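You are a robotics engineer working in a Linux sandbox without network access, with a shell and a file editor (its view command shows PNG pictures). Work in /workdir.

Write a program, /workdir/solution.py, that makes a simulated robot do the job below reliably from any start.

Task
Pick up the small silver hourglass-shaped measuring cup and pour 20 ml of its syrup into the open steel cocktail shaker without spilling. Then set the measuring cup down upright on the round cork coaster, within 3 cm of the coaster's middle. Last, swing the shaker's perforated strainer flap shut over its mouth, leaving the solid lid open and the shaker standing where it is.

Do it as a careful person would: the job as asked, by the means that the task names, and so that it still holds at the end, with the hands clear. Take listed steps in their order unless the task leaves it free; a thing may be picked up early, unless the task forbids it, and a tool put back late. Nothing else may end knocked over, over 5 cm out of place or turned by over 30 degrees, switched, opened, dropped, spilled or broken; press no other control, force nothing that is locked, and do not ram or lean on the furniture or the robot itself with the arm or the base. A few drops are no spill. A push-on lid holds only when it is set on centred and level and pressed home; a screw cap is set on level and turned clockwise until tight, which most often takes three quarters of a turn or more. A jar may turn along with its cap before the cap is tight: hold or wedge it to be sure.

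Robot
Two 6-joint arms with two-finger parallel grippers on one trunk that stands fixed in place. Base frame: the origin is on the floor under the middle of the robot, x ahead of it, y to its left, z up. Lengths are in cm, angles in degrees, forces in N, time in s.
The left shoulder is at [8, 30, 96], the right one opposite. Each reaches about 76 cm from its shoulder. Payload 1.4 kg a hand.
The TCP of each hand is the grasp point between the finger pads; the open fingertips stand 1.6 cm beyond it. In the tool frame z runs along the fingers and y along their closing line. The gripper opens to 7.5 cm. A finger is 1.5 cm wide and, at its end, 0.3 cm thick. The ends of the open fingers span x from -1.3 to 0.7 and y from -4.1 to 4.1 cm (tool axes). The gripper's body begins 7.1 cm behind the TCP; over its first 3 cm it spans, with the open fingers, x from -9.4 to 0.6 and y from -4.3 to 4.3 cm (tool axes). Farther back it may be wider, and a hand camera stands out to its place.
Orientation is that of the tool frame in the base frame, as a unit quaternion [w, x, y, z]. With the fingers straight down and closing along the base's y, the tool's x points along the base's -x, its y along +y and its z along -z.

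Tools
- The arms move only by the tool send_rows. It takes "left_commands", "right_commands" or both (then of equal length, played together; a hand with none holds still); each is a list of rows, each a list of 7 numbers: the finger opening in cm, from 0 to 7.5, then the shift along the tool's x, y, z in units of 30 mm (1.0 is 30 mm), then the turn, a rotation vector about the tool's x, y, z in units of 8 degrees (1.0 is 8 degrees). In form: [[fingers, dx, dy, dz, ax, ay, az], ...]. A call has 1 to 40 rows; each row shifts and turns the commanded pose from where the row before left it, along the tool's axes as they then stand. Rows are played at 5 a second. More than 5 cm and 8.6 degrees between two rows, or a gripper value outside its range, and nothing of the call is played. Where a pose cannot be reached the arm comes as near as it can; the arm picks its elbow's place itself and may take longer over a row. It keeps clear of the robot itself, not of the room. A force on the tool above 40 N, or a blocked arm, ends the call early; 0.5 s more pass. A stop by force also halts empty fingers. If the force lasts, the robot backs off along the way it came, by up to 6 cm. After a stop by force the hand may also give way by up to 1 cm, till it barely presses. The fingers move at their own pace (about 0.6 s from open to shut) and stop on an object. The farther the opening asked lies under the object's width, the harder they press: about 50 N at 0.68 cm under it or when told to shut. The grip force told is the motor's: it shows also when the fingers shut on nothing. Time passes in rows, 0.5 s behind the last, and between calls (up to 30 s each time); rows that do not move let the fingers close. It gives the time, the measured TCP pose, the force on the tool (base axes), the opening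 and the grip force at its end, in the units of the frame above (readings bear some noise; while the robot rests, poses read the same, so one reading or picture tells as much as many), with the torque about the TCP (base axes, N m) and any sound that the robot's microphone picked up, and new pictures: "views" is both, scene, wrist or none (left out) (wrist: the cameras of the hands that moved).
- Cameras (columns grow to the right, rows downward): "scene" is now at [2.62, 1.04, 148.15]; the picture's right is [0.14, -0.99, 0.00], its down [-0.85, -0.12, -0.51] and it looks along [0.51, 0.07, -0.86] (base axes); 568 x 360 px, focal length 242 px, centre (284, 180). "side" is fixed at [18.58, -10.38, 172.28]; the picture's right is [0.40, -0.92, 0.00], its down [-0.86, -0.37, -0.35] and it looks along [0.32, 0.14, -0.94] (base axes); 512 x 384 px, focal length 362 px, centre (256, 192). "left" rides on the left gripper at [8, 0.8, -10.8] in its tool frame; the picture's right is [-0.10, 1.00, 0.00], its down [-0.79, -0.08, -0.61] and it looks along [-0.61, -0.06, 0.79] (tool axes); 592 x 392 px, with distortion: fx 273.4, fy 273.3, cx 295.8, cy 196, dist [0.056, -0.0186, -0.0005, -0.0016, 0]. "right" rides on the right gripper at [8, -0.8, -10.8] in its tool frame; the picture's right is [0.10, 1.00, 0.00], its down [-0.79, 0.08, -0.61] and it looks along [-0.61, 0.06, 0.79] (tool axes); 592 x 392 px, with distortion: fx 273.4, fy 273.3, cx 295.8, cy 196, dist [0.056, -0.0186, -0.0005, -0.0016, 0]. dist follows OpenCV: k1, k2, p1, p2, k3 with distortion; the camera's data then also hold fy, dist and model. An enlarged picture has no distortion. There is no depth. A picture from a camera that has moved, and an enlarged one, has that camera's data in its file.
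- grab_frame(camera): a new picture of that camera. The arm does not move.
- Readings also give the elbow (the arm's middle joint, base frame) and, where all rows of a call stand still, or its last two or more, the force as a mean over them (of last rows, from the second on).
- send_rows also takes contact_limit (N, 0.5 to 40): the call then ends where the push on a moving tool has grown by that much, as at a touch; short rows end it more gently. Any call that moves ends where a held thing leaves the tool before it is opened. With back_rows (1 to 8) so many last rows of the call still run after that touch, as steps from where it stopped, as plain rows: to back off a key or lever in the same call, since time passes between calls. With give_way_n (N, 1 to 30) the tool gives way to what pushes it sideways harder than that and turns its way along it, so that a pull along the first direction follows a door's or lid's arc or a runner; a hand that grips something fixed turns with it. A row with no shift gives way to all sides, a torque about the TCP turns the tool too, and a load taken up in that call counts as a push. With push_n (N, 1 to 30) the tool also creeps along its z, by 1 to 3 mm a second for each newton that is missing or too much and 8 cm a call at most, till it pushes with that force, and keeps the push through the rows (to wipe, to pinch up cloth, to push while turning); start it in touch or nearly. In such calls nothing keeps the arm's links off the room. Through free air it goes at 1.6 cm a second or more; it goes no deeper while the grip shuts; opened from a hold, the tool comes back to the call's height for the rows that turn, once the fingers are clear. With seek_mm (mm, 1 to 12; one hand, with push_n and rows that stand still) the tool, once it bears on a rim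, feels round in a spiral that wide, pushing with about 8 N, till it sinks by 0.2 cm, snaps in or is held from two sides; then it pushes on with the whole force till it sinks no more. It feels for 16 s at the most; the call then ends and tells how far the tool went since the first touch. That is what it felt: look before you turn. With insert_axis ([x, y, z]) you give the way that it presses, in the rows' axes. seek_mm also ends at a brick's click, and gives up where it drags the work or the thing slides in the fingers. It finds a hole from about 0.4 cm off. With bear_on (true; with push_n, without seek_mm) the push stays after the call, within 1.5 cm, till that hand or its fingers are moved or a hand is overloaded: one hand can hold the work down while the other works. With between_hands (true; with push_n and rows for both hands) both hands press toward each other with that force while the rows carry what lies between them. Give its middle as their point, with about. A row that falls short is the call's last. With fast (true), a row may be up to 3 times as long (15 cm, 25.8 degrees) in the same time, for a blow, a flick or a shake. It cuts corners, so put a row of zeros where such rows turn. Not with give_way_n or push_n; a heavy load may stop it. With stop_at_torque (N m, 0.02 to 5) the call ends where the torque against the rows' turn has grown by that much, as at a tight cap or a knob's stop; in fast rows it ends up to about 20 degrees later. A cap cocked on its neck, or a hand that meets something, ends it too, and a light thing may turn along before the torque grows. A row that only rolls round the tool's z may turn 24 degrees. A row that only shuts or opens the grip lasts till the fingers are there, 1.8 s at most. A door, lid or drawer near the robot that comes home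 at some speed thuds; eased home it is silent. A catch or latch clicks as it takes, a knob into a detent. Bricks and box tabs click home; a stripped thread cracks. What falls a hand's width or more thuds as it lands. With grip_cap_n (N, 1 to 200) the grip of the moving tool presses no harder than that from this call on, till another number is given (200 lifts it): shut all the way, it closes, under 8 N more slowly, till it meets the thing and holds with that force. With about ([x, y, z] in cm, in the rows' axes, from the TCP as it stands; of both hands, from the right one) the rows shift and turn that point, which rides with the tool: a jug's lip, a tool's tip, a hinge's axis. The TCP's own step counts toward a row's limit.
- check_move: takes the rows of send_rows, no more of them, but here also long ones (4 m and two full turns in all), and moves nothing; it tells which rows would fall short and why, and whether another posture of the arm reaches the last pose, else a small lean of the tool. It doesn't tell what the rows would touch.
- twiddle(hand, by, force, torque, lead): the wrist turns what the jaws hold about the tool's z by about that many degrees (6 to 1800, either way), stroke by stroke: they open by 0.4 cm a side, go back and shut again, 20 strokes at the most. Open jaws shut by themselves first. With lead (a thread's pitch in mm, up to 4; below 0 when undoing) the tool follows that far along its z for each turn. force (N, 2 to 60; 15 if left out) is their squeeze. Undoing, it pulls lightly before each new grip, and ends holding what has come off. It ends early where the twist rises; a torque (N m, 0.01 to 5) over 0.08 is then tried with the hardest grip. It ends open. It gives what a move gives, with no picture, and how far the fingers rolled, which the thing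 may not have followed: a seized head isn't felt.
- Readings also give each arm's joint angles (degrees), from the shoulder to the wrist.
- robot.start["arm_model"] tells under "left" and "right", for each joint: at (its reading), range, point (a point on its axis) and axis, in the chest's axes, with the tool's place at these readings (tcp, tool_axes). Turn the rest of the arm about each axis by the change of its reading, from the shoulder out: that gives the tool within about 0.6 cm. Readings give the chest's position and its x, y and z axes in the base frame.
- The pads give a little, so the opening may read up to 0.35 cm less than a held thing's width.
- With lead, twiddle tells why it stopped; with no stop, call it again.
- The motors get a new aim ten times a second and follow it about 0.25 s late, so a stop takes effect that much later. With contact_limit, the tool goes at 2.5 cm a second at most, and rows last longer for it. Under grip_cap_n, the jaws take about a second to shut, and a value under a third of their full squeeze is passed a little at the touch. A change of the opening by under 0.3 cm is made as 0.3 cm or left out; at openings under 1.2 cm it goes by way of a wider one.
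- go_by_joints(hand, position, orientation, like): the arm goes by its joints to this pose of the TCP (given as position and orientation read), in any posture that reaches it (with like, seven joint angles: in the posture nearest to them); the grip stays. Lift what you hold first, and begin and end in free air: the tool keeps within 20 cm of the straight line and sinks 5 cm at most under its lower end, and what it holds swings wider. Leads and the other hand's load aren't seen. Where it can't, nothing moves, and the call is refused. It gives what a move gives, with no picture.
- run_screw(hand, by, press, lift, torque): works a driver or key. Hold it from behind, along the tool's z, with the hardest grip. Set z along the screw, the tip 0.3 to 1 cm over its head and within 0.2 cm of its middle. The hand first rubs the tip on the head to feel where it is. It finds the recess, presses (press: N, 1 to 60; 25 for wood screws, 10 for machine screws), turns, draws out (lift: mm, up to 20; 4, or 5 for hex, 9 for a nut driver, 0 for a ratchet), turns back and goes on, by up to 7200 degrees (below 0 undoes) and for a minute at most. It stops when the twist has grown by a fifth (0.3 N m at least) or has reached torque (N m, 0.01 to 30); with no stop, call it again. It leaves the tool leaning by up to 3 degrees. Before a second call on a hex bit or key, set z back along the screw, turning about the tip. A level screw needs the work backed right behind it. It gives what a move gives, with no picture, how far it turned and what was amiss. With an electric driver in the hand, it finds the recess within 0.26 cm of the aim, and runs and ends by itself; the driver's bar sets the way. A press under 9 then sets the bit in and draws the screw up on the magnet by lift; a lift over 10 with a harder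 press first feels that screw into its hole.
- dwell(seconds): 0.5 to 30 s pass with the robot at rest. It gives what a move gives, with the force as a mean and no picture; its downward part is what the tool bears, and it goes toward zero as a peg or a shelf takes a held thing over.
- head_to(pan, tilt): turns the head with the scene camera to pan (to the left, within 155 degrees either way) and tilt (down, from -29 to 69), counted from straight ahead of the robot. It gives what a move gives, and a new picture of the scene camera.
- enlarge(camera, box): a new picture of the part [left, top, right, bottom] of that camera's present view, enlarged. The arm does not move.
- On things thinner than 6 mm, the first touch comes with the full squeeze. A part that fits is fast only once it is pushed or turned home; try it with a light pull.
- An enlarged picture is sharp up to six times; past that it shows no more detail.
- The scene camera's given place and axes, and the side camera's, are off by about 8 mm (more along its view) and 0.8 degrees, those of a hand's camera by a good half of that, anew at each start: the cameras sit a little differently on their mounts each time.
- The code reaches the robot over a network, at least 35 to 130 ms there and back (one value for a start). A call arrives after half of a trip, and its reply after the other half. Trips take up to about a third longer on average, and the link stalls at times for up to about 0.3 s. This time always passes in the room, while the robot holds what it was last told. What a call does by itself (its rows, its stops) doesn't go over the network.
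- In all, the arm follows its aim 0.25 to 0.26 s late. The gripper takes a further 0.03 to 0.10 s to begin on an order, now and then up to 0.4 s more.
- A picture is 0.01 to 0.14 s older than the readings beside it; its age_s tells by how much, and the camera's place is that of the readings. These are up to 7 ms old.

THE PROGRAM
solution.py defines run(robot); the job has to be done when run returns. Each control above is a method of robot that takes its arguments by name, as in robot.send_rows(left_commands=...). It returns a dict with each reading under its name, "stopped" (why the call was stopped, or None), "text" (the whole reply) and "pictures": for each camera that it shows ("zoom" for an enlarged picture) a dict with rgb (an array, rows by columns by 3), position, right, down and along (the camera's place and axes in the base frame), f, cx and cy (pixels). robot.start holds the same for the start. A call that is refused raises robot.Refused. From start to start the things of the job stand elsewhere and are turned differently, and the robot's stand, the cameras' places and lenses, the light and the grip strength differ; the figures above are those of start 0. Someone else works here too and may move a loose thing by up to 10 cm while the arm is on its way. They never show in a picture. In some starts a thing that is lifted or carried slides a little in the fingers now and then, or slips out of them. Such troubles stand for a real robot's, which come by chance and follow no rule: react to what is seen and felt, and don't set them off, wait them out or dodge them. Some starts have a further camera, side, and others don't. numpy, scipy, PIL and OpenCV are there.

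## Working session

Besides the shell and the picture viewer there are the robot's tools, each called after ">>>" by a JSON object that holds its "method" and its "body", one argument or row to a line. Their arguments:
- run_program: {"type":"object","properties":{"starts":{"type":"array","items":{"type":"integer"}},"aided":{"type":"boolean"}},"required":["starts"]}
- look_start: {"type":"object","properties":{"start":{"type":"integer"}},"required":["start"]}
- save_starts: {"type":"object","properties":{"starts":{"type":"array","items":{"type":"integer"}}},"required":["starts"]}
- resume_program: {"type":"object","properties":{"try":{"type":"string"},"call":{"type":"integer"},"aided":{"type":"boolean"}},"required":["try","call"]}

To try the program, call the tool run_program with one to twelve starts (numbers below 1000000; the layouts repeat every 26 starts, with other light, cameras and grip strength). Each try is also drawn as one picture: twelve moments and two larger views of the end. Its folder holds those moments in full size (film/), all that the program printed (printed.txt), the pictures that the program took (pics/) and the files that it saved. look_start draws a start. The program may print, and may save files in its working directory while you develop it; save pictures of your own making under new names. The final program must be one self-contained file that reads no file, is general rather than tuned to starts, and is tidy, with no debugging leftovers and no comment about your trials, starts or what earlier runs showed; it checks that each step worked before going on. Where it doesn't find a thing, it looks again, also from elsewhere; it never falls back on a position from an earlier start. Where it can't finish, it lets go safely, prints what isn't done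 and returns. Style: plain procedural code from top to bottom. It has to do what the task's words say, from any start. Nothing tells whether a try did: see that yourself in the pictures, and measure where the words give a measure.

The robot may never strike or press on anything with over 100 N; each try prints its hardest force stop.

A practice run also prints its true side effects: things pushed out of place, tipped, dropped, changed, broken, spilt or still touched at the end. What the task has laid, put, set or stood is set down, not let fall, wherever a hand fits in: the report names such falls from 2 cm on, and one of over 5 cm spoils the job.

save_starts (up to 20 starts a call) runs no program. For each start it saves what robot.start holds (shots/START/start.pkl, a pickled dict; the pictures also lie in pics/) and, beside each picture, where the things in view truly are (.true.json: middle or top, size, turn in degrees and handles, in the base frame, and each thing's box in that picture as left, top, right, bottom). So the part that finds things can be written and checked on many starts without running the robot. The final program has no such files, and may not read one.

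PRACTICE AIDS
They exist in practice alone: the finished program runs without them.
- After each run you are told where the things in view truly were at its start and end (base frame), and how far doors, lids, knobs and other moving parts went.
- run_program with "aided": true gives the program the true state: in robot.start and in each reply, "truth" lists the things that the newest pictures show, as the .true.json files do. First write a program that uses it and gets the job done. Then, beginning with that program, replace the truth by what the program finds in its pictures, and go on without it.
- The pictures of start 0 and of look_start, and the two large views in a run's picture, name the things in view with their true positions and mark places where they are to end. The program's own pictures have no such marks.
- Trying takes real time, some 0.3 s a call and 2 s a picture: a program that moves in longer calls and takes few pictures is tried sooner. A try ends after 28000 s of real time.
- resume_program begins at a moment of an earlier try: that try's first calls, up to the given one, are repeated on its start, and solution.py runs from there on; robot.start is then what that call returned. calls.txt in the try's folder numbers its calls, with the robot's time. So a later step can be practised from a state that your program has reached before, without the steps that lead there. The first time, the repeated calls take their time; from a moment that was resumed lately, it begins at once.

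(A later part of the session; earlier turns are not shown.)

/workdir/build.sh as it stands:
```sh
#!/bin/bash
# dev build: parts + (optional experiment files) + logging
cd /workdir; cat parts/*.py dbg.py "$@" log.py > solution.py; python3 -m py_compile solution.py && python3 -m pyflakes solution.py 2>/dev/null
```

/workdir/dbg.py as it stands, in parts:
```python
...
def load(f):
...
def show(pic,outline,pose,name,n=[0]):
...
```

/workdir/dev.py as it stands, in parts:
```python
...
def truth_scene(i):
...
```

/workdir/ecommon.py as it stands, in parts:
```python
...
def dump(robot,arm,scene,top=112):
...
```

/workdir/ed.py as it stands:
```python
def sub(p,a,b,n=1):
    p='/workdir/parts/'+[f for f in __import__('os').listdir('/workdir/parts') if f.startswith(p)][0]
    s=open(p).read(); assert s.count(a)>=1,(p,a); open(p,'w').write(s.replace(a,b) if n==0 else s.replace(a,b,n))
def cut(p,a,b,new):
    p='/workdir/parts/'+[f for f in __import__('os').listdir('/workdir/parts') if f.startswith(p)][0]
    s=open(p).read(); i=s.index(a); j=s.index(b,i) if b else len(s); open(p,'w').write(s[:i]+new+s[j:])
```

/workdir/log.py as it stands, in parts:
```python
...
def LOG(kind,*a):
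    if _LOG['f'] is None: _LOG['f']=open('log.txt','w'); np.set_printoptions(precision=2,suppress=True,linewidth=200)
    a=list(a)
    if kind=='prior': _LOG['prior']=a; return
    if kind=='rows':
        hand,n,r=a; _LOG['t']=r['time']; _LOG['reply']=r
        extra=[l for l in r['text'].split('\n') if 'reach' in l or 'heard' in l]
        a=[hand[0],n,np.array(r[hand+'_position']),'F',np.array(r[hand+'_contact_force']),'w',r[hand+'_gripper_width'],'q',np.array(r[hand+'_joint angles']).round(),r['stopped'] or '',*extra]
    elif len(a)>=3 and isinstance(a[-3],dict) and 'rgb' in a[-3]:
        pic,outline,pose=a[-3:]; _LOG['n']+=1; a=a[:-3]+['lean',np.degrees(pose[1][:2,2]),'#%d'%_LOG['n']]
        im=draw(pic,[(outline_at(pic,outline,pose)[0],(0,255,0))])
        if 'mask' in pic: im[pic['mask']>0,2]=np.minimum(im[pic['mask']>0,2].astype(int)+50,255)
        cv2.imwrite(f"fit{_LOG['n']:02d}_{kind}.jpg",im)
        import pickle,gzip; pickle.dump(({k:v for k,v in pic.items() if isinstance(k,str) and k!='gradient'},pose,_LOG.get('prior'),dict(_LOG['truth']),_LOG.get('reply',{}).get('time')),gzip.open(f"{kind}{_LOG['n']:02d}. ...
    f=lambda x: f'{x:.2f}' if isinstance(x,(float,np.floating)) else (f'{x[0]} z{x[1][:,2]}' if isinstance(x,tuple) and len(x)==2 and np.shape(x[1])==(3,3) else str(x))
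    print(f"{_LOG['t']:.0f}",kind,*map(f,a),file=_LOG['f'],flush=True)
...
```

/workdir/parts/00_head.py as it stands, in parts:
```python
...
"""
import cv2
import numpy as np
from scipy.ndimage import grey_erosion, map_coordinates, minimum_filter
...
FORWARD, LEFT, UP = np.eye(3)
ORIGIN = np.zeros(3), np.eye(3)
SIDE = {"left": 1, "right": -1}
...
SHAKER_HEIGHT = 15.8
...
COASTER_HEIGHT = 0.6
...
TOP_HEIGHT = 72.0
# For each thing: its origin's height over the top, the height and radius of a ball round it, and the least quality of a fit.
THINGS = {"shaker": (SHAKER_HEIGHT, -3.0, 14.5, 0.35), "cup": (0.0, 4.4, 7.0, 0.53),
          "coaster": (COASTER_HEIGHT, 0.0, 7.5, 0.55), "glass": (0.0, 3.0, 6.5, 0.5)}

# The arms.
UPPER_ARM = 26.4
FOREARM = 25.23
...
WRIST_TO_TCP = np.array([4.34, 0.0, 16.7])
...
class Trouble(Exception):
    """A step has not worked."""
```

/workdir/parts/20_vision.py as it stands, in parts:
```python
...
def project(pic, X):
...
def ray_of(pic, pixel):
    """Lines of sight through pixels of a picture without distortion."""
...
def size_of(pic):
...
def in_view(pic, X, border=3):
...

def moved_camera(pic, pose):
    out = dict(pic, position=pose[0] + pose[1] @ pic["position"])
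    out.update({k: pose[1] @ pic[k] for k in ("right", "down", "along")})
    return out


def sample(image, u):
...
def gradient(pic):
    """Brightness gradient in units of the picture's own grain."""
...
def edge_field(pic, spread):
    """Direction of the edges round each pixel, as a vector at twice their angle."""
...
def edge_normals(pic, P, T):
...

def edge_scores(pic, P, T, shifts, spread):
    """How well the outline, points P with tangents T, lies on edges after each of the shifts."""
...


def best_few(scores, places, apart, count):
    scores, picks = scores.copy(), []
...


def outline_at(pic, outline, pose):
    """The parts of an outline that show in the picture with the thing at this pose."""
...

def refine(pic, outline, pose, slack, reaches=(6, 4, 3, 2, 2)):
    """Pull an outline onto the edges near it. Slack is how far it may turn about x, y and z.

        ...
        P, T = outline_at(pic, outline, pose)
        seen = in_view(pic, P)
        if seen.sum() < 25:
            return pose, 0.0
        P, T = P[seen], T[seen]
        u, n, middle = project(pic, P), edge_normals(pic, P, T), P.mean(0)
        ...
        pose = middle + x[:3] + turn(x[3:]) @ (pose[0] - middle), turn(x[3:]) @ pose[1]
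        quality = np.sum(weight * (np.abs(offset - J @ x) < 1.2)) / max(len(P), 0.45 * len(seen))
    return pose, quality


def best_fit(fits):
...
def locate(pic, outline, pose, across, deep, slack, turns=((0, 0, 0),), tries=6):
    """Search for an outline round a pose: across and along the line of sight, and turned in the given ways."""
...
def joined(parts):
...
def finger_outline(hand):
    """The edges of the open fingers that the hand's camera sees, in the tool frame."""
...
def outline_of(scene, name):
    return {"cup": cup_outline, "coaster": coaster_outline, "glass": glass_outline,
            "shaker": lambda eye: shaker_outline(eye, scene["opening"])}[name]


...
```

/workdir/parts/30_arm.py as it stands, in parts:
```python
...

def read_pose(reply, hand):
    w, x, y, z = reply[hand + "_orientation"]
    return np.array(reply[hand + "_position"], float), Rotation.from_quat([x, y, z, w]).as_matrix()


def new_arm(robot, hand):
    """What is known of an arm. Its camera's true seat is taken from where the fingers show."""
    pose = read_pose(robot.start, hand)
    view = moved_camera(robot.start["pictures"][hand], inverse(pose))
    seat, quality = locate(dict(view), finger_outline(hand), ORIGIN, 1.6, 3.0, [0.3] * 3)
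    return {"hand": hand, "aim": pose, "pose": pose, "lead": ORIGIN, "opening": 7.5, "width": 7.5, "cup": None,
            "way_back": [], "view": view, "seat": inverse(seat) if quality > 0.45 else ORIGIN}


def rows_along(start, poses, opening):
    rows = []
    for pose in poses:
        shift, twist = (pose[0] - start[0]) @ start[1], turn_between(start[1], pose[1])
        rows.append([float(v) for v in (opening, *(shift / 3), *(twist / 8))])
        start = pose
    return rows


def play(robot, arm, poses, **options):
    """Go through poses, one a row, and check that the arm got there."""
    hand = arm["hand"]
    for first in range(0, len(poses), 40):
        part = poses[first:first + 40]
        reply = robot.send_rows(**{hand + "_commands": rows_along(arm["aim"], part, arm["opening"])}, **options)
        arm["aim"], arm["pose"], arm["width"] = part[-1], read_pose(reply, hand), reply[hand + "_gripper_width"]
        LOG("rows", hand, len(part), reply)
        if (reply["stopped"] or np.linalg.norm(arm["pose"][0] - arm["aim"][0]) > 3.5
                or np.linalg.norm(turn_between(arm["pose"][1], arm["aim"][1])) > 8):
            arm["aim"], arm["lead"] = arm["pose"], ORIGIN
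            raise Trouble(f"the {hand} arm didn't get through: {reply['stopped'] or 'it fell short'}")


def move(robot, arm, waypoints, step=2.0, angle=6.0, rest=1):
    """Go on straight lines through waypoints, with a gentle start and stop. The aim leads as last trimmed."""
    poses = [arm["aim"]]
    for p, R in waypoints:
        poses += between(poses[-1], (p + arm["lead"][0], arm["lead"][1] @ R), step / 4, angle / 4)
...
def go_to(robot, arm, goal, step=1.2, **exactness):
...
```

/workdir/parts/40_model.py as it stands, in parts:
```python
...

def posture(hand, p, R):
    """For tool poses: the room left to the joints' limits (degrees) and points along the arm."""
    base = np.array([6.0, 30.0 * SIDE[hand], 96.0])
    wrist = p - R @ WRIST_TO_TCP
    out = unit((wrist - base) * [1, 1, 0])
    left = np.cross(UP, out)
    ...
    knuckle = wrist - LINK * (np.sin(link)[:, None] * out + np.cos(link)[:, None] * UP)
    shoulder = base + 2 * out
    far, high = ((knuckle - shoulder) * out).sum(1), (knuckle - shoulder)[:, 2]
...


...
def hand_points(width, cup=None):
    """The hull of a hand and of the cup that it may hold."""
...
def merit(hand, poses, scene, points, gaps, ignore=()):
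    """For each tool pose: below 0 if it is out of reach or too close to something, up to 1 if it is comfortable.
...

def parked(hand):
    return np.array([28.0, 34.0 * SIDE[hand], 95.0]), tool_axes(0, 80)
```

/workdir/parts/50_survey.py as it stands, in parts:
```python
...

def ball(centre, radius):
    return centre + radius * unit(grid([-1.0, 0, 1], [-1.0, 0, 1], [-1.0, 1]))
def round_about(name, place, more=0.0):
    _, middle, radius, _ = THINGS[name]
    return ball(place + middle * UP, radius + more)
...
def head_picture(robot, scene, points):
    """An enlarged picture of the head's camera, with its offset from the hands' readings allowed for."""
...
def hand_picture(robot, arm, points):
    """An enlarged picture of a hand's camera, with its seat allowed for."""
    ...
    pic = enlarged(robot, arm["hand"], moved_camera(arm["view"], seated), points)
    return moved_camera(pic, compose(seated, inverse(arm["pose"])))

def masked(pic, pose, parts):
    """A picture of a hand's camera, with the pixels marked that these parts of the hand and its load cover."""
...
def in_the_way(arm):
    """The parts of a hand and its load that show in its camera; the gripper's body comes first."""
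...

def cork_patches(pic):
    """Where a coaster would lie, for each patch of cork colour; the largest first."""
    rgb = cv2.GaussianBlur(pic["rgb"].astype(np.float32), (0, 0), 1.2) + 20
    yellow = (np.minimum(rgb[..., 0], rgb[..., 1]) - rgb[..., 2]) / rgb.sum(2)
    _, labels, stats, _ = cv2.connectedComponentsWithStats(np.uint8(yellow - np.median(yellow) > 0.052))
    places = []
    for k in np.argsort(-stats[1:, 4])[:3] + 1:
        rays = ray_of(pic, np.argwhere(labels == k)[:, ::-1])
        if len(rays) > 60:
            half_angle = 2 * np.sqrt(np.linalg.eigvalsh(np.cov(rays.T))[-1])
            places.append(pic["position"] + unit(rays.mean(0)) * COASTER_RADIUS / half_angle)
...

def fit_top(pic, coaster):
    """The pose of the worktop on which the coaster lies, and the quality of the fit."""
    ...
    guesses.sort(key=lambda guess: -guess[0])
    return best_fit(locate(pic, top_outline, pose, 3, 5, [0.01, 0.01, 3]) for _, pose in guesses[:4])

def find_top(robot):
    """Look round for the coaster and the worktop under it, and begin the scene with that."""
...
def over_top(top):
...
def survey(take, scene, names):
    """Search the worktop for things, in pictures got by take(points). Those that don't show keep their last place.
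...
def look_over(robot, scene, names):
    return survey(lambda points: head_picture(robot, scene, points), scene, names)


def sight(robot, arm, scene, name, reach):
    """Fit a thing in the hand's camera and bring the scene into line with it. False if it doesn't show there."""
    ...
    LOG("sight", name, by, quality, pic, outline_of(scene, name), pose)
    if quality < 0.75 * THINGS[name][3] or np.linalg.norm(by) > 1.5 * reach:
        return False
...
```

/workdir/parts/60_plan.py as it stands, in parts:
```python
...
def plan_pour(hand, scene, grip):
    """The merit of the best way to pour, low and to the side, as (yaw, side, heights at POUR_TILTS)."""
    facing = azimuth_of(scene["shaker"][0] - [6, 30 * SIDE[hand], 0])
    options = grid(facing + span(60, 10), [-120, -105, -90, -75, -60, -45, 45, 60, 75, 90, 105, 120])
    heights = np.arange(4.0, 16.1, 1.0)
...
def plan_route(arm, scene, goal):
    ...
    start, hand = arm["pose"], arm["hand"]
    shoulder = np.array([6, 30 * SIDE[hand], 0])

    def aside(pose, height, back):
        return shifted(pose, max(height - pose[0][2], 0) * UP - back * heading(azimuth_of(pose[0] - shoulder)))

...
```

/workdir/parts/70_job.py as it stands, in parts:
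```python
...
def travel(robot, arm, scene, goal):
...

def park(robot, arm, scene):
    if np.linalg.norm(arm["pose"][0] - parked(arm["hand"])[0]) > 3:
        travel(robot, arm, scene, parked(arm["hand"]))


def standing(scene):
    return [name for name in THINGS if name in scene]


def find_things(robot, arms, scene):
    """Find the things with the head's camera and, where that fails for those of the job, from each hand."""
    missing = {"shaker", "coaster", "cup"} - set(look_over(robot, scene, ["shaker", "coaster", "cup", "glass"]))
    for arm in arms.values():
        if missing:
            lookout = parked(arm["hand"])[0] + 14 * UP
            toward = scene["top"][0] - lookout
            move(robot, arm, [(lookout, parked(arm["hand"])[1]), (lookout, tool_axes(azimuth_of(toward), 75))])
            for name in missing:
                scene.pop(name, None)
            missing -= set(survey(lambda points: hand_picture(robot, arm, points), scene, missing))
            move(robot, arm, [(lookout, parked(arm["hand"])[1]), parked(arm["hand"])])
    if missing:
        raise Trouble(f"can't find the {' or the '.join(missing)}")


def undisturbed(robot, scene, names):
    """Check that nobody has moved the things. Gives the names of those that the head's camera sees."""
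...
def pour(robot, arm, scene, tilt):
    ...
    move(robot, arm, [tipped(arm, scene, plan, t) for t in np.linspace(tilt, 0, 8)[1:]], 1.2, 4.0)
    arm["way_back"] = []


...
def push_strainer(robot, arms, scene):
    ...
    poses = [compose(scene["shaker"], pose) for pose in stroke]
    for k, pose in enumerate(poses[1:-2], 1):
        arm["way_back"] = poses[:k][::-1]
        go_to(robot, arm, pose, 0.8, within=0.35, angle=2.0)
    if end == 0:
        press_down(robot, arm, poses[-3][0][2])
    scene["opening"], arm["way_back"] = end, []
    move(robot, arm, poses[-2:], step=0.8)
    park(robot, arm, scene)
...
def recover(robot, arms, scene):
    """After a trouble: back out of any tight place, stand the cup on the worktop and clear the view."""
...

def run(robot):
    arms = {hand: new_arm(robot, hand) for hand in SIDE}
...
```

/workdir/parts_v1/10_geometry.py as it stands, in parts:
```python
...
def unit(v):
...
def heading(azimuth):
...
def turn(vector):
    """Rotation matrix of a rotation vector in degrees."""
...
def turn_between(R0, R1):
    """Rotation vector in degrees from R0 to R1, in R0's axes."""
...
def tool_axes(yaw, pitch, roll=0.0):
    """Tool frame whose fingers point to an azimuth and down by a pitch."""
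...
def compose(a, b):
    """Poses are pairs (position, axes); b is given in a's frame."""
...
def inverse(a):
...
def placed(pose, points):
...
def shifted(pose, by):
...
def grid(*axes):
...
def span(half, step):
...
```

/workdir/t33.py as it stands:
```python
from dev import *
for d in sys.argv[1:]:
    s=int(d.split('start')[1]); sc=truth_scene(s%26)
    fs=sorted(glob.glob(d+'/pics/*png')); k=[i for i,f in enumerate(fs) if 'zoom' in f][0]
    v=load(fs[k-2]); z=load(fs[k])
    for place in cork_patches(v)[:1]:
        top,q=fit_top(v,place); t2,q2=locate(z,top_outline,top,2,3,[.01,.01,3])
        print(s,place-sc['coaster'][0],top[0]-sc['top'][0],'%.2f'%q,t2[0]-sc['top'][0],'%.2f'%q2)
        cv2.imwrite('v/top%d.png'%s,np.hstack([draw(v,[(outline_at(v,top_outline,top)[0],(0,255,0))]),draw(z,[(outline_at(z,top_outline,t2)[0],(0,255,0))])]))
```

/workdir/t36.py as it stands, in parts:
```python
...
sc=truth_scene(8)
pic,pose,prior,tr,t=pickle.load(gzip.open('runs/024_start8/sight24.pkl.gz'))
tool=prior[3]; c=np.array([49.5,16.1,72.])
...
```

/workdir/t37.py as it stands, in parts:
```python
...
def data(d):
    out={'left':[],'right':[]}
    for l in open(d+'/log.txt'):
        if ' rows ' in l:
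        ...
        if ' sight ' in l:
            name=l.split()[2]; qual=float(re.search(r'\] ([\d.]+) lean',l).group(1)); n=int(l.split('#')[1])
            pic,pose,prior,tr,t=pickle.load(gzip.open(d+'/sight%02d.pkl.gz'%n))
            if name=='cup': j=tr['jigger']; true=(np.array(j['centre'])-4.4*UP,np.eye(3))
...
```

```bash
cd /workdir && export OMP_NUM_THREADS=1; cat > t40.py <<'E'
from dev import *
import gzip,re,os
def measures(pic,outline,pose):
    gx,gy=gradient(pic); P,T=outline_at(pic,outline,pose); seen=in_view(pic,P)
    if seen.sum()<25: return [0]*4
    u=project(pic,P); _,inv,cnt=np.unique(u//4,axis=0,return_inverse=True,return_counts=True); share=1/cnt[inv.ravel()]
    n=edge_normals(pic,P,T); steps=span(2,.25)
    sx, sy = (sample(g, u[:, None] + n[:, None] * steps[:, None]) for g in (gx, gy))
    edge = np.maximum(np.abs(sx * n[:, :1] + sy * n[:, 1:]) - np.abs(sx * n[:, 1:] - sy * n[:, :1]), 0)
    peak = np.pad(edge[:, 1:-1] * ((edge[:, 1:-1] >= edge[:, :-2]) & (edge[:, 1:-1] > edge[:, 2:])), ((0, 0), (1, 1)))
    st=(peak*(np.abs(steps)<1.2)).max(1)**2; out=[]
    for k in 9,36,100:
        w=st/(st+k)*seen; out.append((w*share).sum()/max((share*seen).sum(),.45*share.sum()))
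    return out+[seen.mean()]
rng=np.random.default_rng(0); res=[]
for d in sys.argv[2:]:
    for l in open(d+'/log.txt'):
        if ' sight ' not in l: continue
        name=l.split()[2]; qual=float(re.search(r'\] ([\d.]+) lean',l).group(1)); n=int(l.split('#')[1])
        pic,pose,prior,tr,t=pickle.load(gzip.open(d+'/sight%02d.pkl.gz'%n)); reach=prior[1]
        o=outline_of({'opening':prior[2]},name)
        res.append((d,n,name,'pos',reach,qual,*measures(pic,o,pose),np.linalg.norm(pose[0]-prior[0][0])))
        if 'start24' in d or ('024_start8' in d and n>23): continue
        r=min(reach,2.5); g=shifted(pose,rng.uniform(1.5*r+1,9)*heading(rng.uniform(0,360)))
        leans = grid(*[span(r, 4)] * 2) @ [pic["right"], pic["along"]]
        try: p,q=locate(pic,o,g,r,r,[4,4,3 if name=='shaker' else .01],leans,6+len(leans))
        except Exception as e: print(e); continue
        if np.linalg.norm(p[0]-pose[0])>1: res.append((d,n,name,'neg',r,q,*measures(pic,o,p),np.linalg.norm(p[0]-g[0])))
pickle.dump(res,open(sys.argv[1],'wb'))
E
(python3 t40.py q1.pkl runs/023_start* runs/024_start{3,6} & python3 t40.py q2.pkl runs/024_start{8,11,15,19,21,24}; wait)
cat > t41.py <<'E'
import pickle,numpy as np
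np.set_printoptions(precision=2,suppress=True,linewidth=170)
R=pickle.load(open('q1.pkl','rb'))+pickle.load(open('q2.pkl','rb'))
for name in 'cup','shaker':
  for kind in 'pos','neg':
    r=[x for x in R if x[2]==name and x[3]==kind and not('start24' in x[0] or ('024_start8' in x[0] and x[1]>23))]
    A=np.array([x[5:] for x in r]); print(name,kind,len(r))
    for j in range(6): print('   ',np.percentile(A[:,j],[0,2,5,10,25,50,75,90,95,98,100]))
for x in R:
    if ('start24' in x[0] or ('024_start8' in x[0] and x[1]>23)) : print(x[0][-7:],x[1],x[2],np.array(x[5:]))
E
python3 t41.py
```

```text
cup pos 81
    [0.49 0.54 0.6  0.61 0.64 0.68 0.72 0.76 0.77 0.8  0.85]
    [0.5  0.55 0.58 0.6  0.62 0.67 0.72 0.75 0.77 0.8  0.82]
    [0.42 0.44 0.46 0.5  0.53 0.59 0.63 0.68 0.7  0.74 0.75]
    [0.3  0.32 0.34 0.38 0.42 0.5  0.54 0.6  0.63 0.64 0.69]
    [0.71 0.72 0.73 0.73 0.88 1.   1.   1.   1.   1.   1.  ]
    [0.07 0.11 0.14 0.16 0.24 0.39 0.99 1.48 1.65 1.95 2.15]
cup neg 81
    [0.09 0.09 0.1  0.14 0.21 0.3  0.41 0.45 0.47 0.51 0.71]
    [0.05 0.08 0.1  0.11 0.16 0.27 0.34 0.39 0.41 0.44 0.46]
    [0.03 0.05 0.05 0.07 0.12 0.22 0.28 0.32 0.35 0.37 0.38]
    [0.02 0.03 0.04 0.05 0.1  0.18 0.23 0.28 0.3  0.31 0.31]
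    [0.29 0.33 0.4  0.46 0.62 0.79 1.   1.   1.   1.   1.  ]
    [0.66 0.88 1.1  1.19 1.53 1.86 2.46 3.16 3.46 3.79 4.16]
shaker pos 77
    [0.15 0.32 0.35 0.39 0.54 0.62 0.68 0.74 0.76 0.78 0.8 ]
    [0.1  0.3  0.34 0.36 0.53 0.62 0.68 0.74 0.76 0.78 0.8 ]
    [0.09 0.27 0.29 0.33 0.45 0.53 0.6  0.68 0.69 0.71 0.73]
    [0.08 0.22 0.25 0.27 0.35 0.45 0.51 0.58 0.61 0.63 0.65]
    [0.07 0.2  0.23 0.25 0.4  0.54 0.78 0.85 0.87 0.89 1.  ]
    [0.05 0.09 0.11 0.13 0.31 0.5  0.95 1.34 1.91 2.44 3.09]
shaker neg 75
    [0.   0.02 0.09 0.14 0.18 0.24 0.3  0.37 0.41 0.46 0.48]
    [0.   0.02 0.07 0.12 0.17 0.22 0.28 0.37 0.39 0.45 0.45]
    [0.   0.01 0.06 0.09 0.13 0.18 0.23 0.3  0.33 0.38 0.41]
    [0.   0.01 0.05 0.07 0.1  0.14 0.19 0.25 0.27 0.31 0.36]
    [0.   0.07 0.16 0.24 0.43 0.57 0.73 0.9  0.92 0.95 0.98]
    [1.1  1.16 1.26 1.59 1.94 2.47 2.96 3.38 3.82 3.9  4.38]
_start8 24 cup [0.52 0.25 0.22 0.18 0.83 3.83]
_start8 25 cup [0.41 0.24 0.21 0.19 1.   1.47]
_start8 26 cup [0.59 0.32 0.3  0.27 0.69 1.91]
_start8 27 cup [0.46 0.3  0.26 0.23 1.   3.78]
_start8 28 cup [0.46 0.25 0.23 0.21 1.   1.39]
_start8 29 cup [0.15 0.14 0.1  0.08 1.   1.75]
_start8 30 cup [0.74 0.77 0.69 0.58 1.   2.65]
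_start8 31 cup [0.64 0.68 0.61 0.53 1.   0.38]
_start8 32 cup [0.69 0.7  0.64 0.56 0.73 0.18]
_start8 42 shaker [0.6  0.59 0.54 0.48 0.76 0.51]
_start8 43 shaker [0.45 0.4  0.38 0.35 0.31 1.19]
_start8 45 shaker [0.31 0.29 0.24 0.19 0.76 5.09]
_start8 46 shaker [0.43 0.41 0.36 0.3  0.33 1.09]
_start8 48 shaker [0.33 0.29 0.24 0.2  0.83 1.96]
_start8 49 shaker [0.29 0.28 0.23 0.19 0.51 1.37]
_start8 51 shaker [0.38 0.34 0.3  0.26 0.73 1.07]
_start8 52 shaker [0.38 0.36 0.31 0.27 0.51 1.42]
_start8 54 shaker [0.38 0.38 0.34 0.29 0.8  1.44]
_start8 55 shaker [0.28 0.27 0.24 0.21 0.56 1.98]
_start8 57 shaker [0.59 0.6  0.55 0.49 1.   1.39]
_start8 58 shaker [0.57 0.54 0.51 0.47 0.71 0.69]
start24 4 cup [0.68 0.72 0.65 0.56 1.   2.87]
start24 5 cup [0.79 0.76 0.71 0.63 1.   0.26]
start24 6 cup [0.7  0.69 0.58 0.46 1.   0.15]
start24 9 shaker [0.45 0.4  0.36 0.32 0.83 3.85]
start24 12 shaker [0.27 0.24 0.2  0.16 0.49 2.73]
start24 17 cup [0.52 0.26 0.22 0.19 1.   5.21]
start24 18 cup [0.54 0.28 0.26 0.24 0.81 1.77]
start24 19 cup [0.64 0.39 0.36 0.33 0.67 1.71]
```

```bash
cd /workdir && export OMP_NUM_THREADS=1; python3 - <<'E'
from ed import *
# quality by picture cells
sub('20','''        seen = in_view(pic, P)
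        if seen.sum() < 25:
            return pose, 0.0
''','''        seen, share = in_view(pic, P), pixel_shares(pic, P)
        if seen.sum() < 25:
            return pose, 0.0
''')
sub('20','''        quality = np.sum(weight * (np.abs(offset - J @ x) < 1.2)) / max(len(P), 0.45 * len(seen))
''','''        quality = share[seen] @ (weight * (np.abs(offset - J @ x) < 1.2)) / max(share[seen].sum(), 0.45 * share.sum())
''')
sub('20','''def refine(''','''def pixel_shares(pic, P):
    """Weights that let points which crowd in the picture count as one."""
    _, cell, count = np.unique(project(pic, P) // 4 @ [1, 1e5], return_inverse=True, return_counts=True)
    return 1 / count[cell]


def refine(''')
cut('20','def edge_scores','def best_few','''def agreement(pic, P, T, versions, spread):
    """How well the outline, points P with tangents T, lies on edges in each of some slightly moved versions."""
    n = edge_normals(pic, P, T)
    wanted = np.stack([n[:, 0] ** 2 - n[:, 1] ** 2, 2 * n[:, 0] * n[:, 1]], -1).astype(np.float32)
    u = np.clip(np.rint(project(pic, versions)) + 1, 0, size_of(pic) + 1).astype(int)
    return np.einsum("hpk,pk->h", edge_field(pic, spread)[u[..., 1], u[..., 0]], wanted) / len(P)


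def edge_scores(pic, P, T, shifts, spread):
    """How well an outline lies on edges after each of the shifts."""
    parts = np.array_split(shifts, len(shifts) // 2000 + 1)
    return np.concatenate([agreement(pic, P + shifts.mean(0), T, P + part[:, None], spread) for part in parts])


''')
sub('20','''    return {"cup": cup_outline, "coaster": coaster_outline, "glass": glass_outline,
''','''    return {"cup": cup_outline, "coaster": coaster_outline, "glass": glass_outline, "top": top_outline,
''')
# arm: zero errors
cut('30','def read_pose','def rows_along','''def read_pose(reply, hand):
    w, x, y, z = reply[hand + "_orientation"]
    return np.array(reply[hand + "_position"], float), Rotation.from_quat([x, y, z, w]).as_matrix()


def new_arm(robot, hand):
    """What is known of an arm. Its camera's true seat is taken from where the fingers show."""
    pose = read_pose(robot.start, hand)
    view = moved_camera(robot.start["pictures"][hand], inverse(pose))
    seat, quality = locate(dict(view), finger_outline(hand), ORIGIN, 1.6, 3.0, [0.3] * 3)
    return {"hand": hand, "aim": pose, "read": pose, "pose": pose, "lead": ORIGIN, "joint_errors": np.zeros(6),
            "opening": 7.5, "width": 7.5, "cup": None, "way_back": [],
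            "view": view, "seat": inverse(seat) if quality > 0.45 else ORIGIN}


def joint_motions(hand, pose):
    """How the tool shifts and turns at a pose, for one degree of each joint."""
    wrist, knuckle, *_, elbow = posture(hand, pose[0][None], pose[1][None])[1][0]
    out, z = unit((wrist - shoulder_of(hand)) * [1, 1, 0]), pose[1][:, 2]
    left = np.cross(UP, out)
    axes = np.array([UP, left, left, left, unit(np.cross(left, z)), z])
    points = np.array([shoulder_of(hand), shoulder_of(hand) + 2 * out, elbow, knuckle, wrist, wrist])
    return np.vstack([np.radians(np.cross(axes, pose[0] - points)).T, axes.T])


def true_pose(arm, reading):
    error = joint_motions(arm["hand"], reading) @ arm["joint_errors"]
    return reading[0] + error[:3], turn(error[3:]) @ reading[1]


def reading_for(arm, pose):
    """What the arm reads when its tool is truly at a pose."""
    reading = pose
    for _ in range(3):
        error = joint_motions(arm["hand"], reading) @ arm["joint_errors"]
        reading = pose[0] - error[:3], turn(-error[3:]) @ pose[1]
    return reading


''')
cut('30','def play','def move','''def play(robot, arm, poses, **options):
    """Go through poses, one a row, and check that the arm got there."""
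    hand = arm["hand"]
    for first in range(0, len(poses), 40):
        aim = poses[first:first + 40][-1]
        readings = [reading_for(arm, pose) for pose in poses[first:first + 40]]
        rows = rows_along(reading_for(arm, arm["aim"]), readings, arm["opening"])
        reply = robot.send_rows(**{hand + "_commands": rows}, **options)
        arm.update(aim=aim, read=read_pose(reply, hand), width=reply[hand + "_gripper_width"])
        arm["pose"] = true_pose(arm, arm["read"])
        LOG("rows", hand, len(rows), reply, arm)
        if reply["stopped"] or "out of reach" in reply["text"]:
            arm["aim"], arm["lead"] = arm["pose"], ORIGIN
        if reply["stopped"] or np.linalg.norm(arm["pose"][0] - aim[0]) > 4.5 or np.linalg.norm(turn_between(arm["pose"][1], aim[1])) > 9:
            raise Trouble(f"the {hand} arm didn't get through: {reply['stopped'] or 'it fell short'}")


''')
sub('40','''def posture(hand, p, R):''','''def shoulder_of(hand):
    return np.array([6.0, 30.0 * SIDE[hand], 96.0])


def posture(hand, p, R):''')
sub('40','''    base = np.array([6.0, 30.0 * SIDE[hand], 96.0])
    wrist = p - R @ WRIST_TO_TCP
    out = unit((wrist - base) * [1, 1, 0])''','''    wrist = p - R @ WRIST_TO_TCP
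    out = unit((wrist - shoulder_of(hand)) * [1, 1, 0])''')
sub('40','shoulder = base + 2 * out','shoulder = shoulder_of(hand) + 2 * out')
sub('60','[6, 30 * SIDE[hand], 0])\n    opt','shoulder_of(hand))\n    opt')
sub('60','[6, 30 * SIDE[hand], 0])\n    ran','shoulder_of(hand))\n    ran')
sub('60','    shoulder = np.array([6, 30 * SIDE[hand], 0])\n','')
sub('60','pose[0] - shoulder)','pose[0] - shoulder_of(hand))')
sub('50','return moved_camera(pic, compose(seated, inverse(arm["pose"])))','return moved_camera(pic, compose(seated, inverse(arm["read"])))')
cut('50','def cork_patches','def fit_top','''def cork_patches(pic):
    """Where a coaster would lie, for each patch of cork colour; the largest first."""
    rgb = cv2.GaussianBlur(pic["rgb"].astype(np.float32), (0, 0), 1.2) + 20
    yellow = (np.minimum(rgb[..., 0], rgb[..., 1]) - rgb[..., 2]) / rgb.sum(2)
    _, _, stats, middles = cv2.connectedComponentsWithStats(np.uint8(yellow - np.median(yellow) > 0.052))
    rays = [ray_of(pic, middles[k]) for k in np.argsort(-stats[1:, 4])[:3] + 1 if stats[k, 4] > 60]
    return [pic["position"] + ray * (TOP_HEIGHT + COASTER_HEIGHT - pic["position"][2]) / ray[2] for ray in rays if ray[2] < -0.3]


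''')
sub('50','locate(pic, top_outline, pose, 3, 5, [0.01, 0.01, 3]) for','locate(pic, top_outline, pose, 3, 2, [0.01, 0.01, 3]) for')
sub('50','''def sight(robot''','''def calibrate(arm, scene, home):
    """Find the errors of an arm's joint readings, from how the scene lay in its camera at the start pose.

    There they turn the tool, but hardly shift it.
    """
    pic = masked(moved_camera(arm["view"], compose(home, arm["seat"])), home, in_the_way(arm))
    P, T = joined([outline_at(pic, outline_of(scene, name), scene[name]) for name in ("top", *standing(scene))])
    picks = np.unique(project(pic, P) // 6 @ [1, 1e5], return_index=True)[1]
    picks = picks[(P[picks] - pic["position"]) @ pic["along"] > 5]
    P, T = P[picks], T[picks]
    twists = grid(*[span(13, 1.5)] * 3)
    R = Rotation.from_rotvec(twists, degrees=True).as_matrix()
    scores = agreement(pic, P, T, home[0] + (P - home[0]) @ R.transpose(0, 2, 1), 3.5)
    fits = [refine(pic, lambda eye: (P, T), (home[0] - R[k] @ home[0], R[k]), [3] * 3, (12, 9, 6, 4, 3, 2, 2))
            for k in best_few(scores, twists, 3.5, 8)]
    twist, quality = max(((turn_between(pose[1], np.eye(3)), quality) for pose, quality in fits),
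                         key=lambda fit: fit[1] - 0.006 * np.linalg.norm(fit[0]))
    LOG("calibrate", arm["hand"], twist, quality)
    if quality > 0.2:
        aim = reading_for(arm, arm["aim"])
        arm["joint_errors"] = np.linalg.solve(joint_motions(arm["hand"], home), np.r_[0, 0, 0, twist])
        arm["aim"], arm["pose"] = true_pose(arm, aim), true_pose(arm, arm["read"])


def sight(robot''')
sub('70','''def standing(scene):
    return [name for name in THINGS if name in scene]


''','')
sub('50','''def ball(''','''def standing(scene):
    return [name for name in THINGS if name in scene]


def ball(''')
E
sed -i "s/hand,n,r=a; _LOG\['t'\]=r\['time'\]/hand,n,r,arm=a; _LOG['t']=r['time']/; s/a=\[hand\[0\],n,np.array(r\[hand+'_position'\]),/a=[hand[0],n,arm['pose'][0].round(1),'lag',(arm['pose'][0]-arm['aim'][0]).round(1),'lead',arm['lead'][0].round(1),/" log.py
cat > t42.py <<'E'
from dev import *
rng=np.random.default_rng(1)
got={}
def LOG(*a): got[a[1]]=a[2:]
import dev; dev.LOG=LOG
ref={}
for l in open('cal_ref.txt'):
    for part in l.split('|')[:2]:
        w=part.split(); ref[int(w[0]),w[1]]=np.array(part.split('[')[1].split(']')[0].split(),float)
for s in map(int,sys.argv[1:]):
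    st=pickle.load(open('shots/%d/start.pkl'%s,'rb')); sc=truth_scene(s%26)
    R_=turn(rng.normal(0,.6,3)*[0,0,1]); sh=rng.normal(0,1,3)*[1.1,.9,.5]; c=sc['top'][0]; k=1+rng.normal(0,.012)
    for n in ('top',*standing(sc)): sc[n]=(c+sh+R_@((sc[n][0]-c)*[k,k,1])+rng.normal(0,.25,3)*[1,1,0],R_@sc[n][1])
    class R: start=st
    for hand in SIDE:
        arm=new_arm(R,hand); t=time.time(); calibrate(arm,sc,arm['pose']); tw,q=got[hand]
        print(s,hand[0],'%.1f q%.2f'%(np.linalg.norm(tw-ref[s,hand[0]]),q),end=' | ')
        if s in(8,): print(arm['joint_errors'],time.time()-t)
E
cat o1.txt o2.txt > cal_ref.txt; (python3 t42.py $(seq 0 19) > o1.txt & python3 t42.py $(seq 20 39) > o2.txt; wait); cat o1.txt o2.txt; echo; python3 t33.py runs/024_start*
```

```text
0 l 0.5 q0.24 | 0 r 2.3 q0.41 | 1 l 1.0 q0.42 | 1 r 0.9 q0.25 | 2 l 1.2 q0.59 | 2 r 2.5 q0.33 | 3 l 1.6 q0.49 | 3 r 0.6 q0.32 | 4 l 1.4 q0.56 | 4 r 1.9 q0.33 | 5 l 1.0 q0.55 | 5 r 0.7 q0.20 | 6 l 2.7 q0.38 | 6 r 0.5 q0.32 | 7 l 1.3 q0.39 | 7 r 2.3 q0.23 | 8 l 0.4 q0.44 | [-0.4   1.07 -1.4   1.47 -0.28  2.02] 0.4611504077911377
8 r 1.1 q0.45 | [ -0.49   9.59 -12.49  13.15  -1.57  -2.22] 0.6301426887512207
9 l 1.4 q0.52 | 9 r 1.7 q0.41 | 10 l 1.1 q0.49 | 10 r 2.6 q0.33 | 11 l 0.9 q0.56 | 11 r 1.5 q0.47 | 12 l 0.9 q0.60 | 12 r 2.2 q0.26 | 13 l 1.0 q0.63 | 13 r 1.5 q0.40 | 14 l 0.2 q0.50 | 14 r 1.2 q0.42 | 15 l 0.6 q0.44 | 15 r 2.2 q0.47 | 16 l 3.4 q0.26 | 16 r 0.5 q0.45 | 17 l 0.6 q0.58 | 17 r 1.1 q0.42 | 18 l 5.9 q0.22 | 18 r 3.9 q0.29 | 19 l 0.8 q0.50 | 19 r 0.4 q0.23 | 20 l 2.2 q0.47 | 20 r 1.0 q0.50 | 21 l 3.2 q0.38 | 21 r 2.6 q0.22 | 22 l 1.6 q0.51 | 22 r 1.1 q0.37 | 23 l 1.9 q0.33 | 23 r 1.4 q0.42 | 24 l 0.8 q0.40 | 24 r 1.6 q0.32 | 25 l 0.5 q0.38 | 25 r 1.7 q0.29 | 26 l 0.7 q0.30 | 26 r 1.8 q0.37 | 27 l 0.8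 q0.54 | 27 r 3.4 q0.30 | 28 l 1.3 q0.53 | 28 r 1.0 q0.30 | 29 l 1.4 q0.51 | 29 r 2.0 q0.34 | 30 l 1.5 q0.51 | 30 r 0.8 q0.34 | 31 l 3.2 q0.39 | 31 r 2.3 q0.17 | 32 l 0.2 q0.50 | 32 r 2.1 q0.31 | 33 l 1.9 q0.39 | 33 r 2.6 q0.18 | 34 l 6.4 q0.30 | 34 r 1.3 q0.36 | 35 l 0.5 q0.43 | 35 r 0.6 q0.45 | 36 l 2.4 q0.43 | 36 r 0.7 q0.32 | 37 l 0.6 q0.54 | 37 r 0.3 q0.44 | 38 l 1.3 q0.37 | 38 r 2.3 q0.26 | 39 l 0.2 q0.68 | 39 r 0.6 q0.37 | 
11 [-0.65  0.25  0.  ] [ 0.15  0.46 -0.66] 0.72 [-0.09  0.17 -0.84] 0.68
15 [ 2.72 -0.44  0.  ] [ 1.76 -0.37  1.23] 0.78 [1.76 0.18 1.26] 0.74
19 [0.6  1.79 0.  ] [ 0.99  1.78 -1.01] 0.82 [ 0.92  1.85 -1.13] 0.79
21 [0.01 0.33 0.  ] [-0.18  0.35 -0.35] 0.81 [ 0.17  0.28 -0.04] 0.77
24 [-0.53  0.62  0.  ] [-0.4   0.71 -0.1 ] 0.78 [-0.35  0.52 -0.3 ] 0.79
3 [-1.26  0.59  0.  ] [-0.71  0.57 -1.11] 0.75 [-0.6   0.57 -1.31] 0.75
6 [0.52 0.22 0.  ] [ 0.91 -0.13  0.06] 0.81 [ 0.97 -0.26 -0.07] 0.79
8 [-0.93  0.44  0.  ] [ 0.67  0.19 -2.15] 0.77 [ 0.68  0.1  -2.41] 0.76
```

```bash
cd /workdir && export OMP_NUM_THREADS=1; python3 - <<'E'
from ed import *
sub('40','''def parked(hand):
    return np.array([28.0, 34.0 * SIDE[hand], 95.0]), tool_axes(0, 80)''','''def parked(hand):
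    """Out of the head's view, with the hand's camera toward the worktop."""
    return np.array([30.0, 35.0 * SIDE[hand], 96.0]), tool_axes(-40 * SIDE[hand], 55)''')
cut('50','def calibrate','def sight','''def calibrate(robot, arm, scene):
    """Find the errors of an arm's joint readings, from how the scene lies in its camera.

    They are taken to be such that, at the start pose, they turn the tool without shifting it.
    """
    hand, tool = arm["hand"], arm["pose"]
    pic = masked(hand_picture(robot, arm, over_top(scene["top"])), tool, in_the_way(arm))
    P, T = joined([outline_at(pic, outline_of(scene, name), scene[name]) for name in ("top", *standing(scene))])
    picks = np.unique(project(pic, P) // 6 @ [1, 1e5], return_index=True)[1]
    picks = picks[(P[picks] - pic["position"]) @ pic["along"] > 5]
    P, T = P[picks], T[picks]
    errors = np.linalg.inv(joint_motions(hand, read_pose(robot.start, hand)))[:, 3:]
    motions = joint_motions(hand, tool) @ errors
    errors, motions = errors @ np.linalg.inv(motions[3:]), motions[:3] @ np.linalg.inv(motions[3:])
    twists = grid(*[span(13, 1.5)] * 3)
    R = Rotation.from_rotvec(-twists, degrees=True).as_matrix()
    p = tool[0] - np.einsum("hij,hj->hi", R, tool[0] + twists @ motions.T)
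    scores = agreement(pic, P, T, p[:, None] + P @ R.transpose(0, 2, 1), 3.5)
    pose, quality = best_fit(refine(pic, lambda eye: (P, T), (p[k], R[k]), [3] * 3, (12, 9, 6, 4, 3, 2, 2))
                             for k in best_few(scores, twists, 3.5, 8))
    twist = turn_between(pose[1], np.eye(3))
    LOG("calibrate", hand, joint_motions(hand, read_pose(robot.start, hand))[3:] @ errors @ twist, placed(inverse(pose), tool[0]) - tool[0] - motions @ twist, quality, pic, lambda eye: (P, T), pose)
    if quality > 0.3:
        aim = reading_for(arm, arm["aim"])
        arm["joint_errors"] = arm["joint_errors"] + errors @ twist
        arm["aim"], arm["pose"] = true_pose(arm, aim), true_pose(arm, arm["read"])


''')
sub('50','''    if quality < 0.75 * THINGS[name][3] or np.linalg.norm(by) > 1.5 * reach:''','''    if quality < THINGS[name][4] + 0.1 * np.linalg.norm(by) / reach or np.linalg.norm(by) > 1.3 * reach:''')
cut('00','# For each thing:','# The arms','''# For each thing: its origin's height over the top, the height and radius of a ball round it, and the least quality of a fit
# from afar and from close by.
THINGS = {"shaker": (SHAKER_HEIGHT, -3.0, 14.5, 0.4, 0.27), "cup": (0.0, 4.4, 7.0, 0.5, 0.42),
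          "coaster": (COASTER_HEIGHT, 0.0, 7.5, 0.55, 0.5), "glass": (0.0, 3.0, 6.5, 0.5, 0.5)}

''')
sub('50','_, middle, radius, _ = THINGS[name]','middle, radius = THINGS[name][1:3]')
cut('70','def park','def undisturbed','''def park(robot, arm, scene):
    goal = parked(arm["hand"])
    if np.linalg.norm(arm["pose"][0] - goal[0]) > 3:
        travel(robot, arm, scene, goal)
        if np.linalg.norm(arm["pose"][0] - goal[0]) > 1.8:
            arm["aim"] = arm["pose"]


def find_things(robot, arms, scene):
    """Find the things with the head's camera and, where that fails for those of the job, from the parked hands."""
    missing = {"shaker", "coaster", "cup"} - set(look_over(robot, scene, ["shaker", "coaster", "cup", "glass"]))
    for name in missing:
        scene.pop(name, None)
    for take in [lambda points: head_picture(robot, scene, points)] + [partial(hand_picture, robot, arm) for arm in arms.values()]:
        if missing:
            missing -= set(survey(take, scene, missing))
    if missing:
        raise Trouble(f"can't find the {' or the '.join(missing)}")


''')
sub('70','[lambda points: head_picture(robot, scene, points)]','[partial(head_picture, robot, scene)]')
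sub('50','survey(lambda points: head_picture(robot, scene, points), scene, names)','survey(partial(head_picture, robot, scene), scene, names)')
sub('00','import cv2\n','from functools import partial\n\nimport cv2\n')
cut('70','def run(robot)',None,'''def get_bearings(robot, arms):
    """Clear the view, find the worktop and the things on it, and set the arms' readings right by them."""
    for hand, arm in arms.items():
        move(robot, arm, [parked(hand)], step=3.0)
    scene = find_top(robot)
    find_things(robot, arms, scene)
    for arm in arms.values():
        calibrate(robot, arm, scene)
    return scene


def run(robot):
    arms = {hand: new_arm(robot, hand) for hand in SIDE}
    steps = [(pour_dose, "pouring 20 ml"), (leave_cup, "setting the cup on the coaster"), (shut_strainer, "shutting the strainer")]
    scene, job = None, {}
    for attempts_left in range(10, -1, -1):
        try:
            if scene is None:
                scene = get_bearings(robot, arms)
            else:
                recover(robot, arms, scene)
                if attempts_left < 2:
                    break
                find_things(robot, arms, scene)
            while steps:
                steps[0][0](robot, arms, scene, job)
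                steps.pop(0)
            print("Done.")
            return
        except (Trouble, robot.Refused) as trouble:
            print(f"Trouble: {trouble}")
            LOG("TROUBLE", trouble)
    print("Not done:", ", ".join(text for _, text in steps))
''')
sub('70','''    for name in missing:
        scene.pop(name, None)
    for take in [partial(head_picture, robot, scene)] + [partial(hand_picture, robot, arm) for arm in arms.values()]:
        if missing:
            missing -= set(survey(take, scene, missing))
''','''    for take in [partial(head_picture, robot, scene)] + [partial(hand_picture, robot, arm) for arm in arms.values()]:
        if missing:
            afresh = {key: value for key, value in scene.items() if key not in missing}
            missing -= set(survey(take, afresh, missing))
            scene.update(afresh)
''')
E
cat > t43.py <<'E'
from dev import *
for h in SIDE:
    p,R=parked(h); print(posture(h,p[None],R[None]))
for i in 0,6,8,21,24:
    sc=truth_scene(i)
    for h in SIDE: print(i,h,merit(h,[parked(h)],sc,hand_points(7.5),(1.2,5.5)),end=' ')
E
python3 t43.py; ./build.sh; echo; python3 t30.py runs/024_start3 2>&1 | tail -12
```

```text
(array([17.12]), array([[[ 25.39,  38.87, 112.17],
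        [ 23.45,  37.99, 119.24],
        [ 17.74,  35.37, 119.72],
        [ 12.02,  32.75, 120.2 ],
        [  6.3 ,  30.14, 120.69],
        [  0.58,  27.52, 121.17]]]))
(array([17.12]), array([[[ 25.39, -38.87, 112.17],
        [ 23.45, -37.99, 119.24],
        [ 17.74, -35.37, 119.72],
        [ 12.02, -32.75, 120.2 ],
        [  6.3 , -30.14, 120.69],
        [  0.58, -27.52, 121.17]]]))
0 left [1.] 0 right [1.] 6 left [1.] 6 right [1.] 8 left [1.] 8 right [1.] 21 left [1.] 21 right [1.] 24 left [1.] 24 right [1.] 
runs/024_start3
15 w 2.7 waist [-0.75  0.05 -0.56] pitch 19.0 roll -0.4 q 0.64 | free [-0.75  0.05 -0.56] 19.0 q 0.64 0.8s
16 w 2.7 waist [-0.69  0.04 -0.65] pitch 19.0 roll -0.6 q 0.76 | free [-0.69  0.04 -0.65] 19.0 q 0.76 0.8s
18 w 2.7 waist [-0.66  0.04 -0.65] pitch 18.6 roll -0.3 q 0.72 | free [-0.67  0.04 -0.64] 18.5 q 0.72 0.8s
19 w 2.7 waist [-0.73  0.03 -0.61] pitch 17.6 roll 0.0 q 0.75 | free [-0.73  0.03 -0.61] 17.6 q 0.75 0.7s
21 w 2.7 waist [-0.79  0.04 -0.5 ] pitch 17.3 roll -0.4 q 0.65 | free [-0.79  0.04 -0.5 ] 17.3 q 0.65 0.8s
23 w 2.7 waist [-0.8   0.07 -0.57] pitch 16.7 roll 0.1 q 0.63 | free [-0.76  0.07 -0.62] 18.0 q 0.64 0.7s
25 w 2.7 waist [-0.72  0.04 -0.61] pitch 18.1 roll -0.6 q 0.63 | free [-0.72  0.04 -0.61] 18.1 q 0.63 0.7s
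27 w 2.7 waist [-0.74  0.06 -0.58] pitch 17.7 roll -0.6 q 0.66 | free [-0.74  0.06 -0.58] 17.7 q 0.66 0.7s
28 w 2.69 waist [-0.69  0.08 -0.58] pitch 16.7 roll -0.0 q 0.73 | free [-0.69  0.09 -0.57] 16.4 q 0.69 0.7s
```

```bash
cd /workdir && export OMP_NUM_THREADS=1; python3 - <<'E'
from ed import *
sub('70','''    for k, pose in enumerate(poses[1:-2], 1):
        arm["way_back"] = poses[:k][::-1]
        go_to(robot, arm, pose, 0.8, within=0.35, angle=2.0)
''','''    for k, opening in enumerate([scene["opening"], *np.linspace(scene["opening"], end, len(poses) - 4)], 1):
        arm["way_back"] = poses[:k][::-1]
        go_to(robot, arm, poses[k], 0.8, within=0.35, angle=2.0)
        scene["opening"] = opening
''')
sub('70','''    scene["opening"], arm["way_back"] = end, []
''','''    arm["way_back"] = []
''')
E
./build.sh
```

```text
(no output)
```

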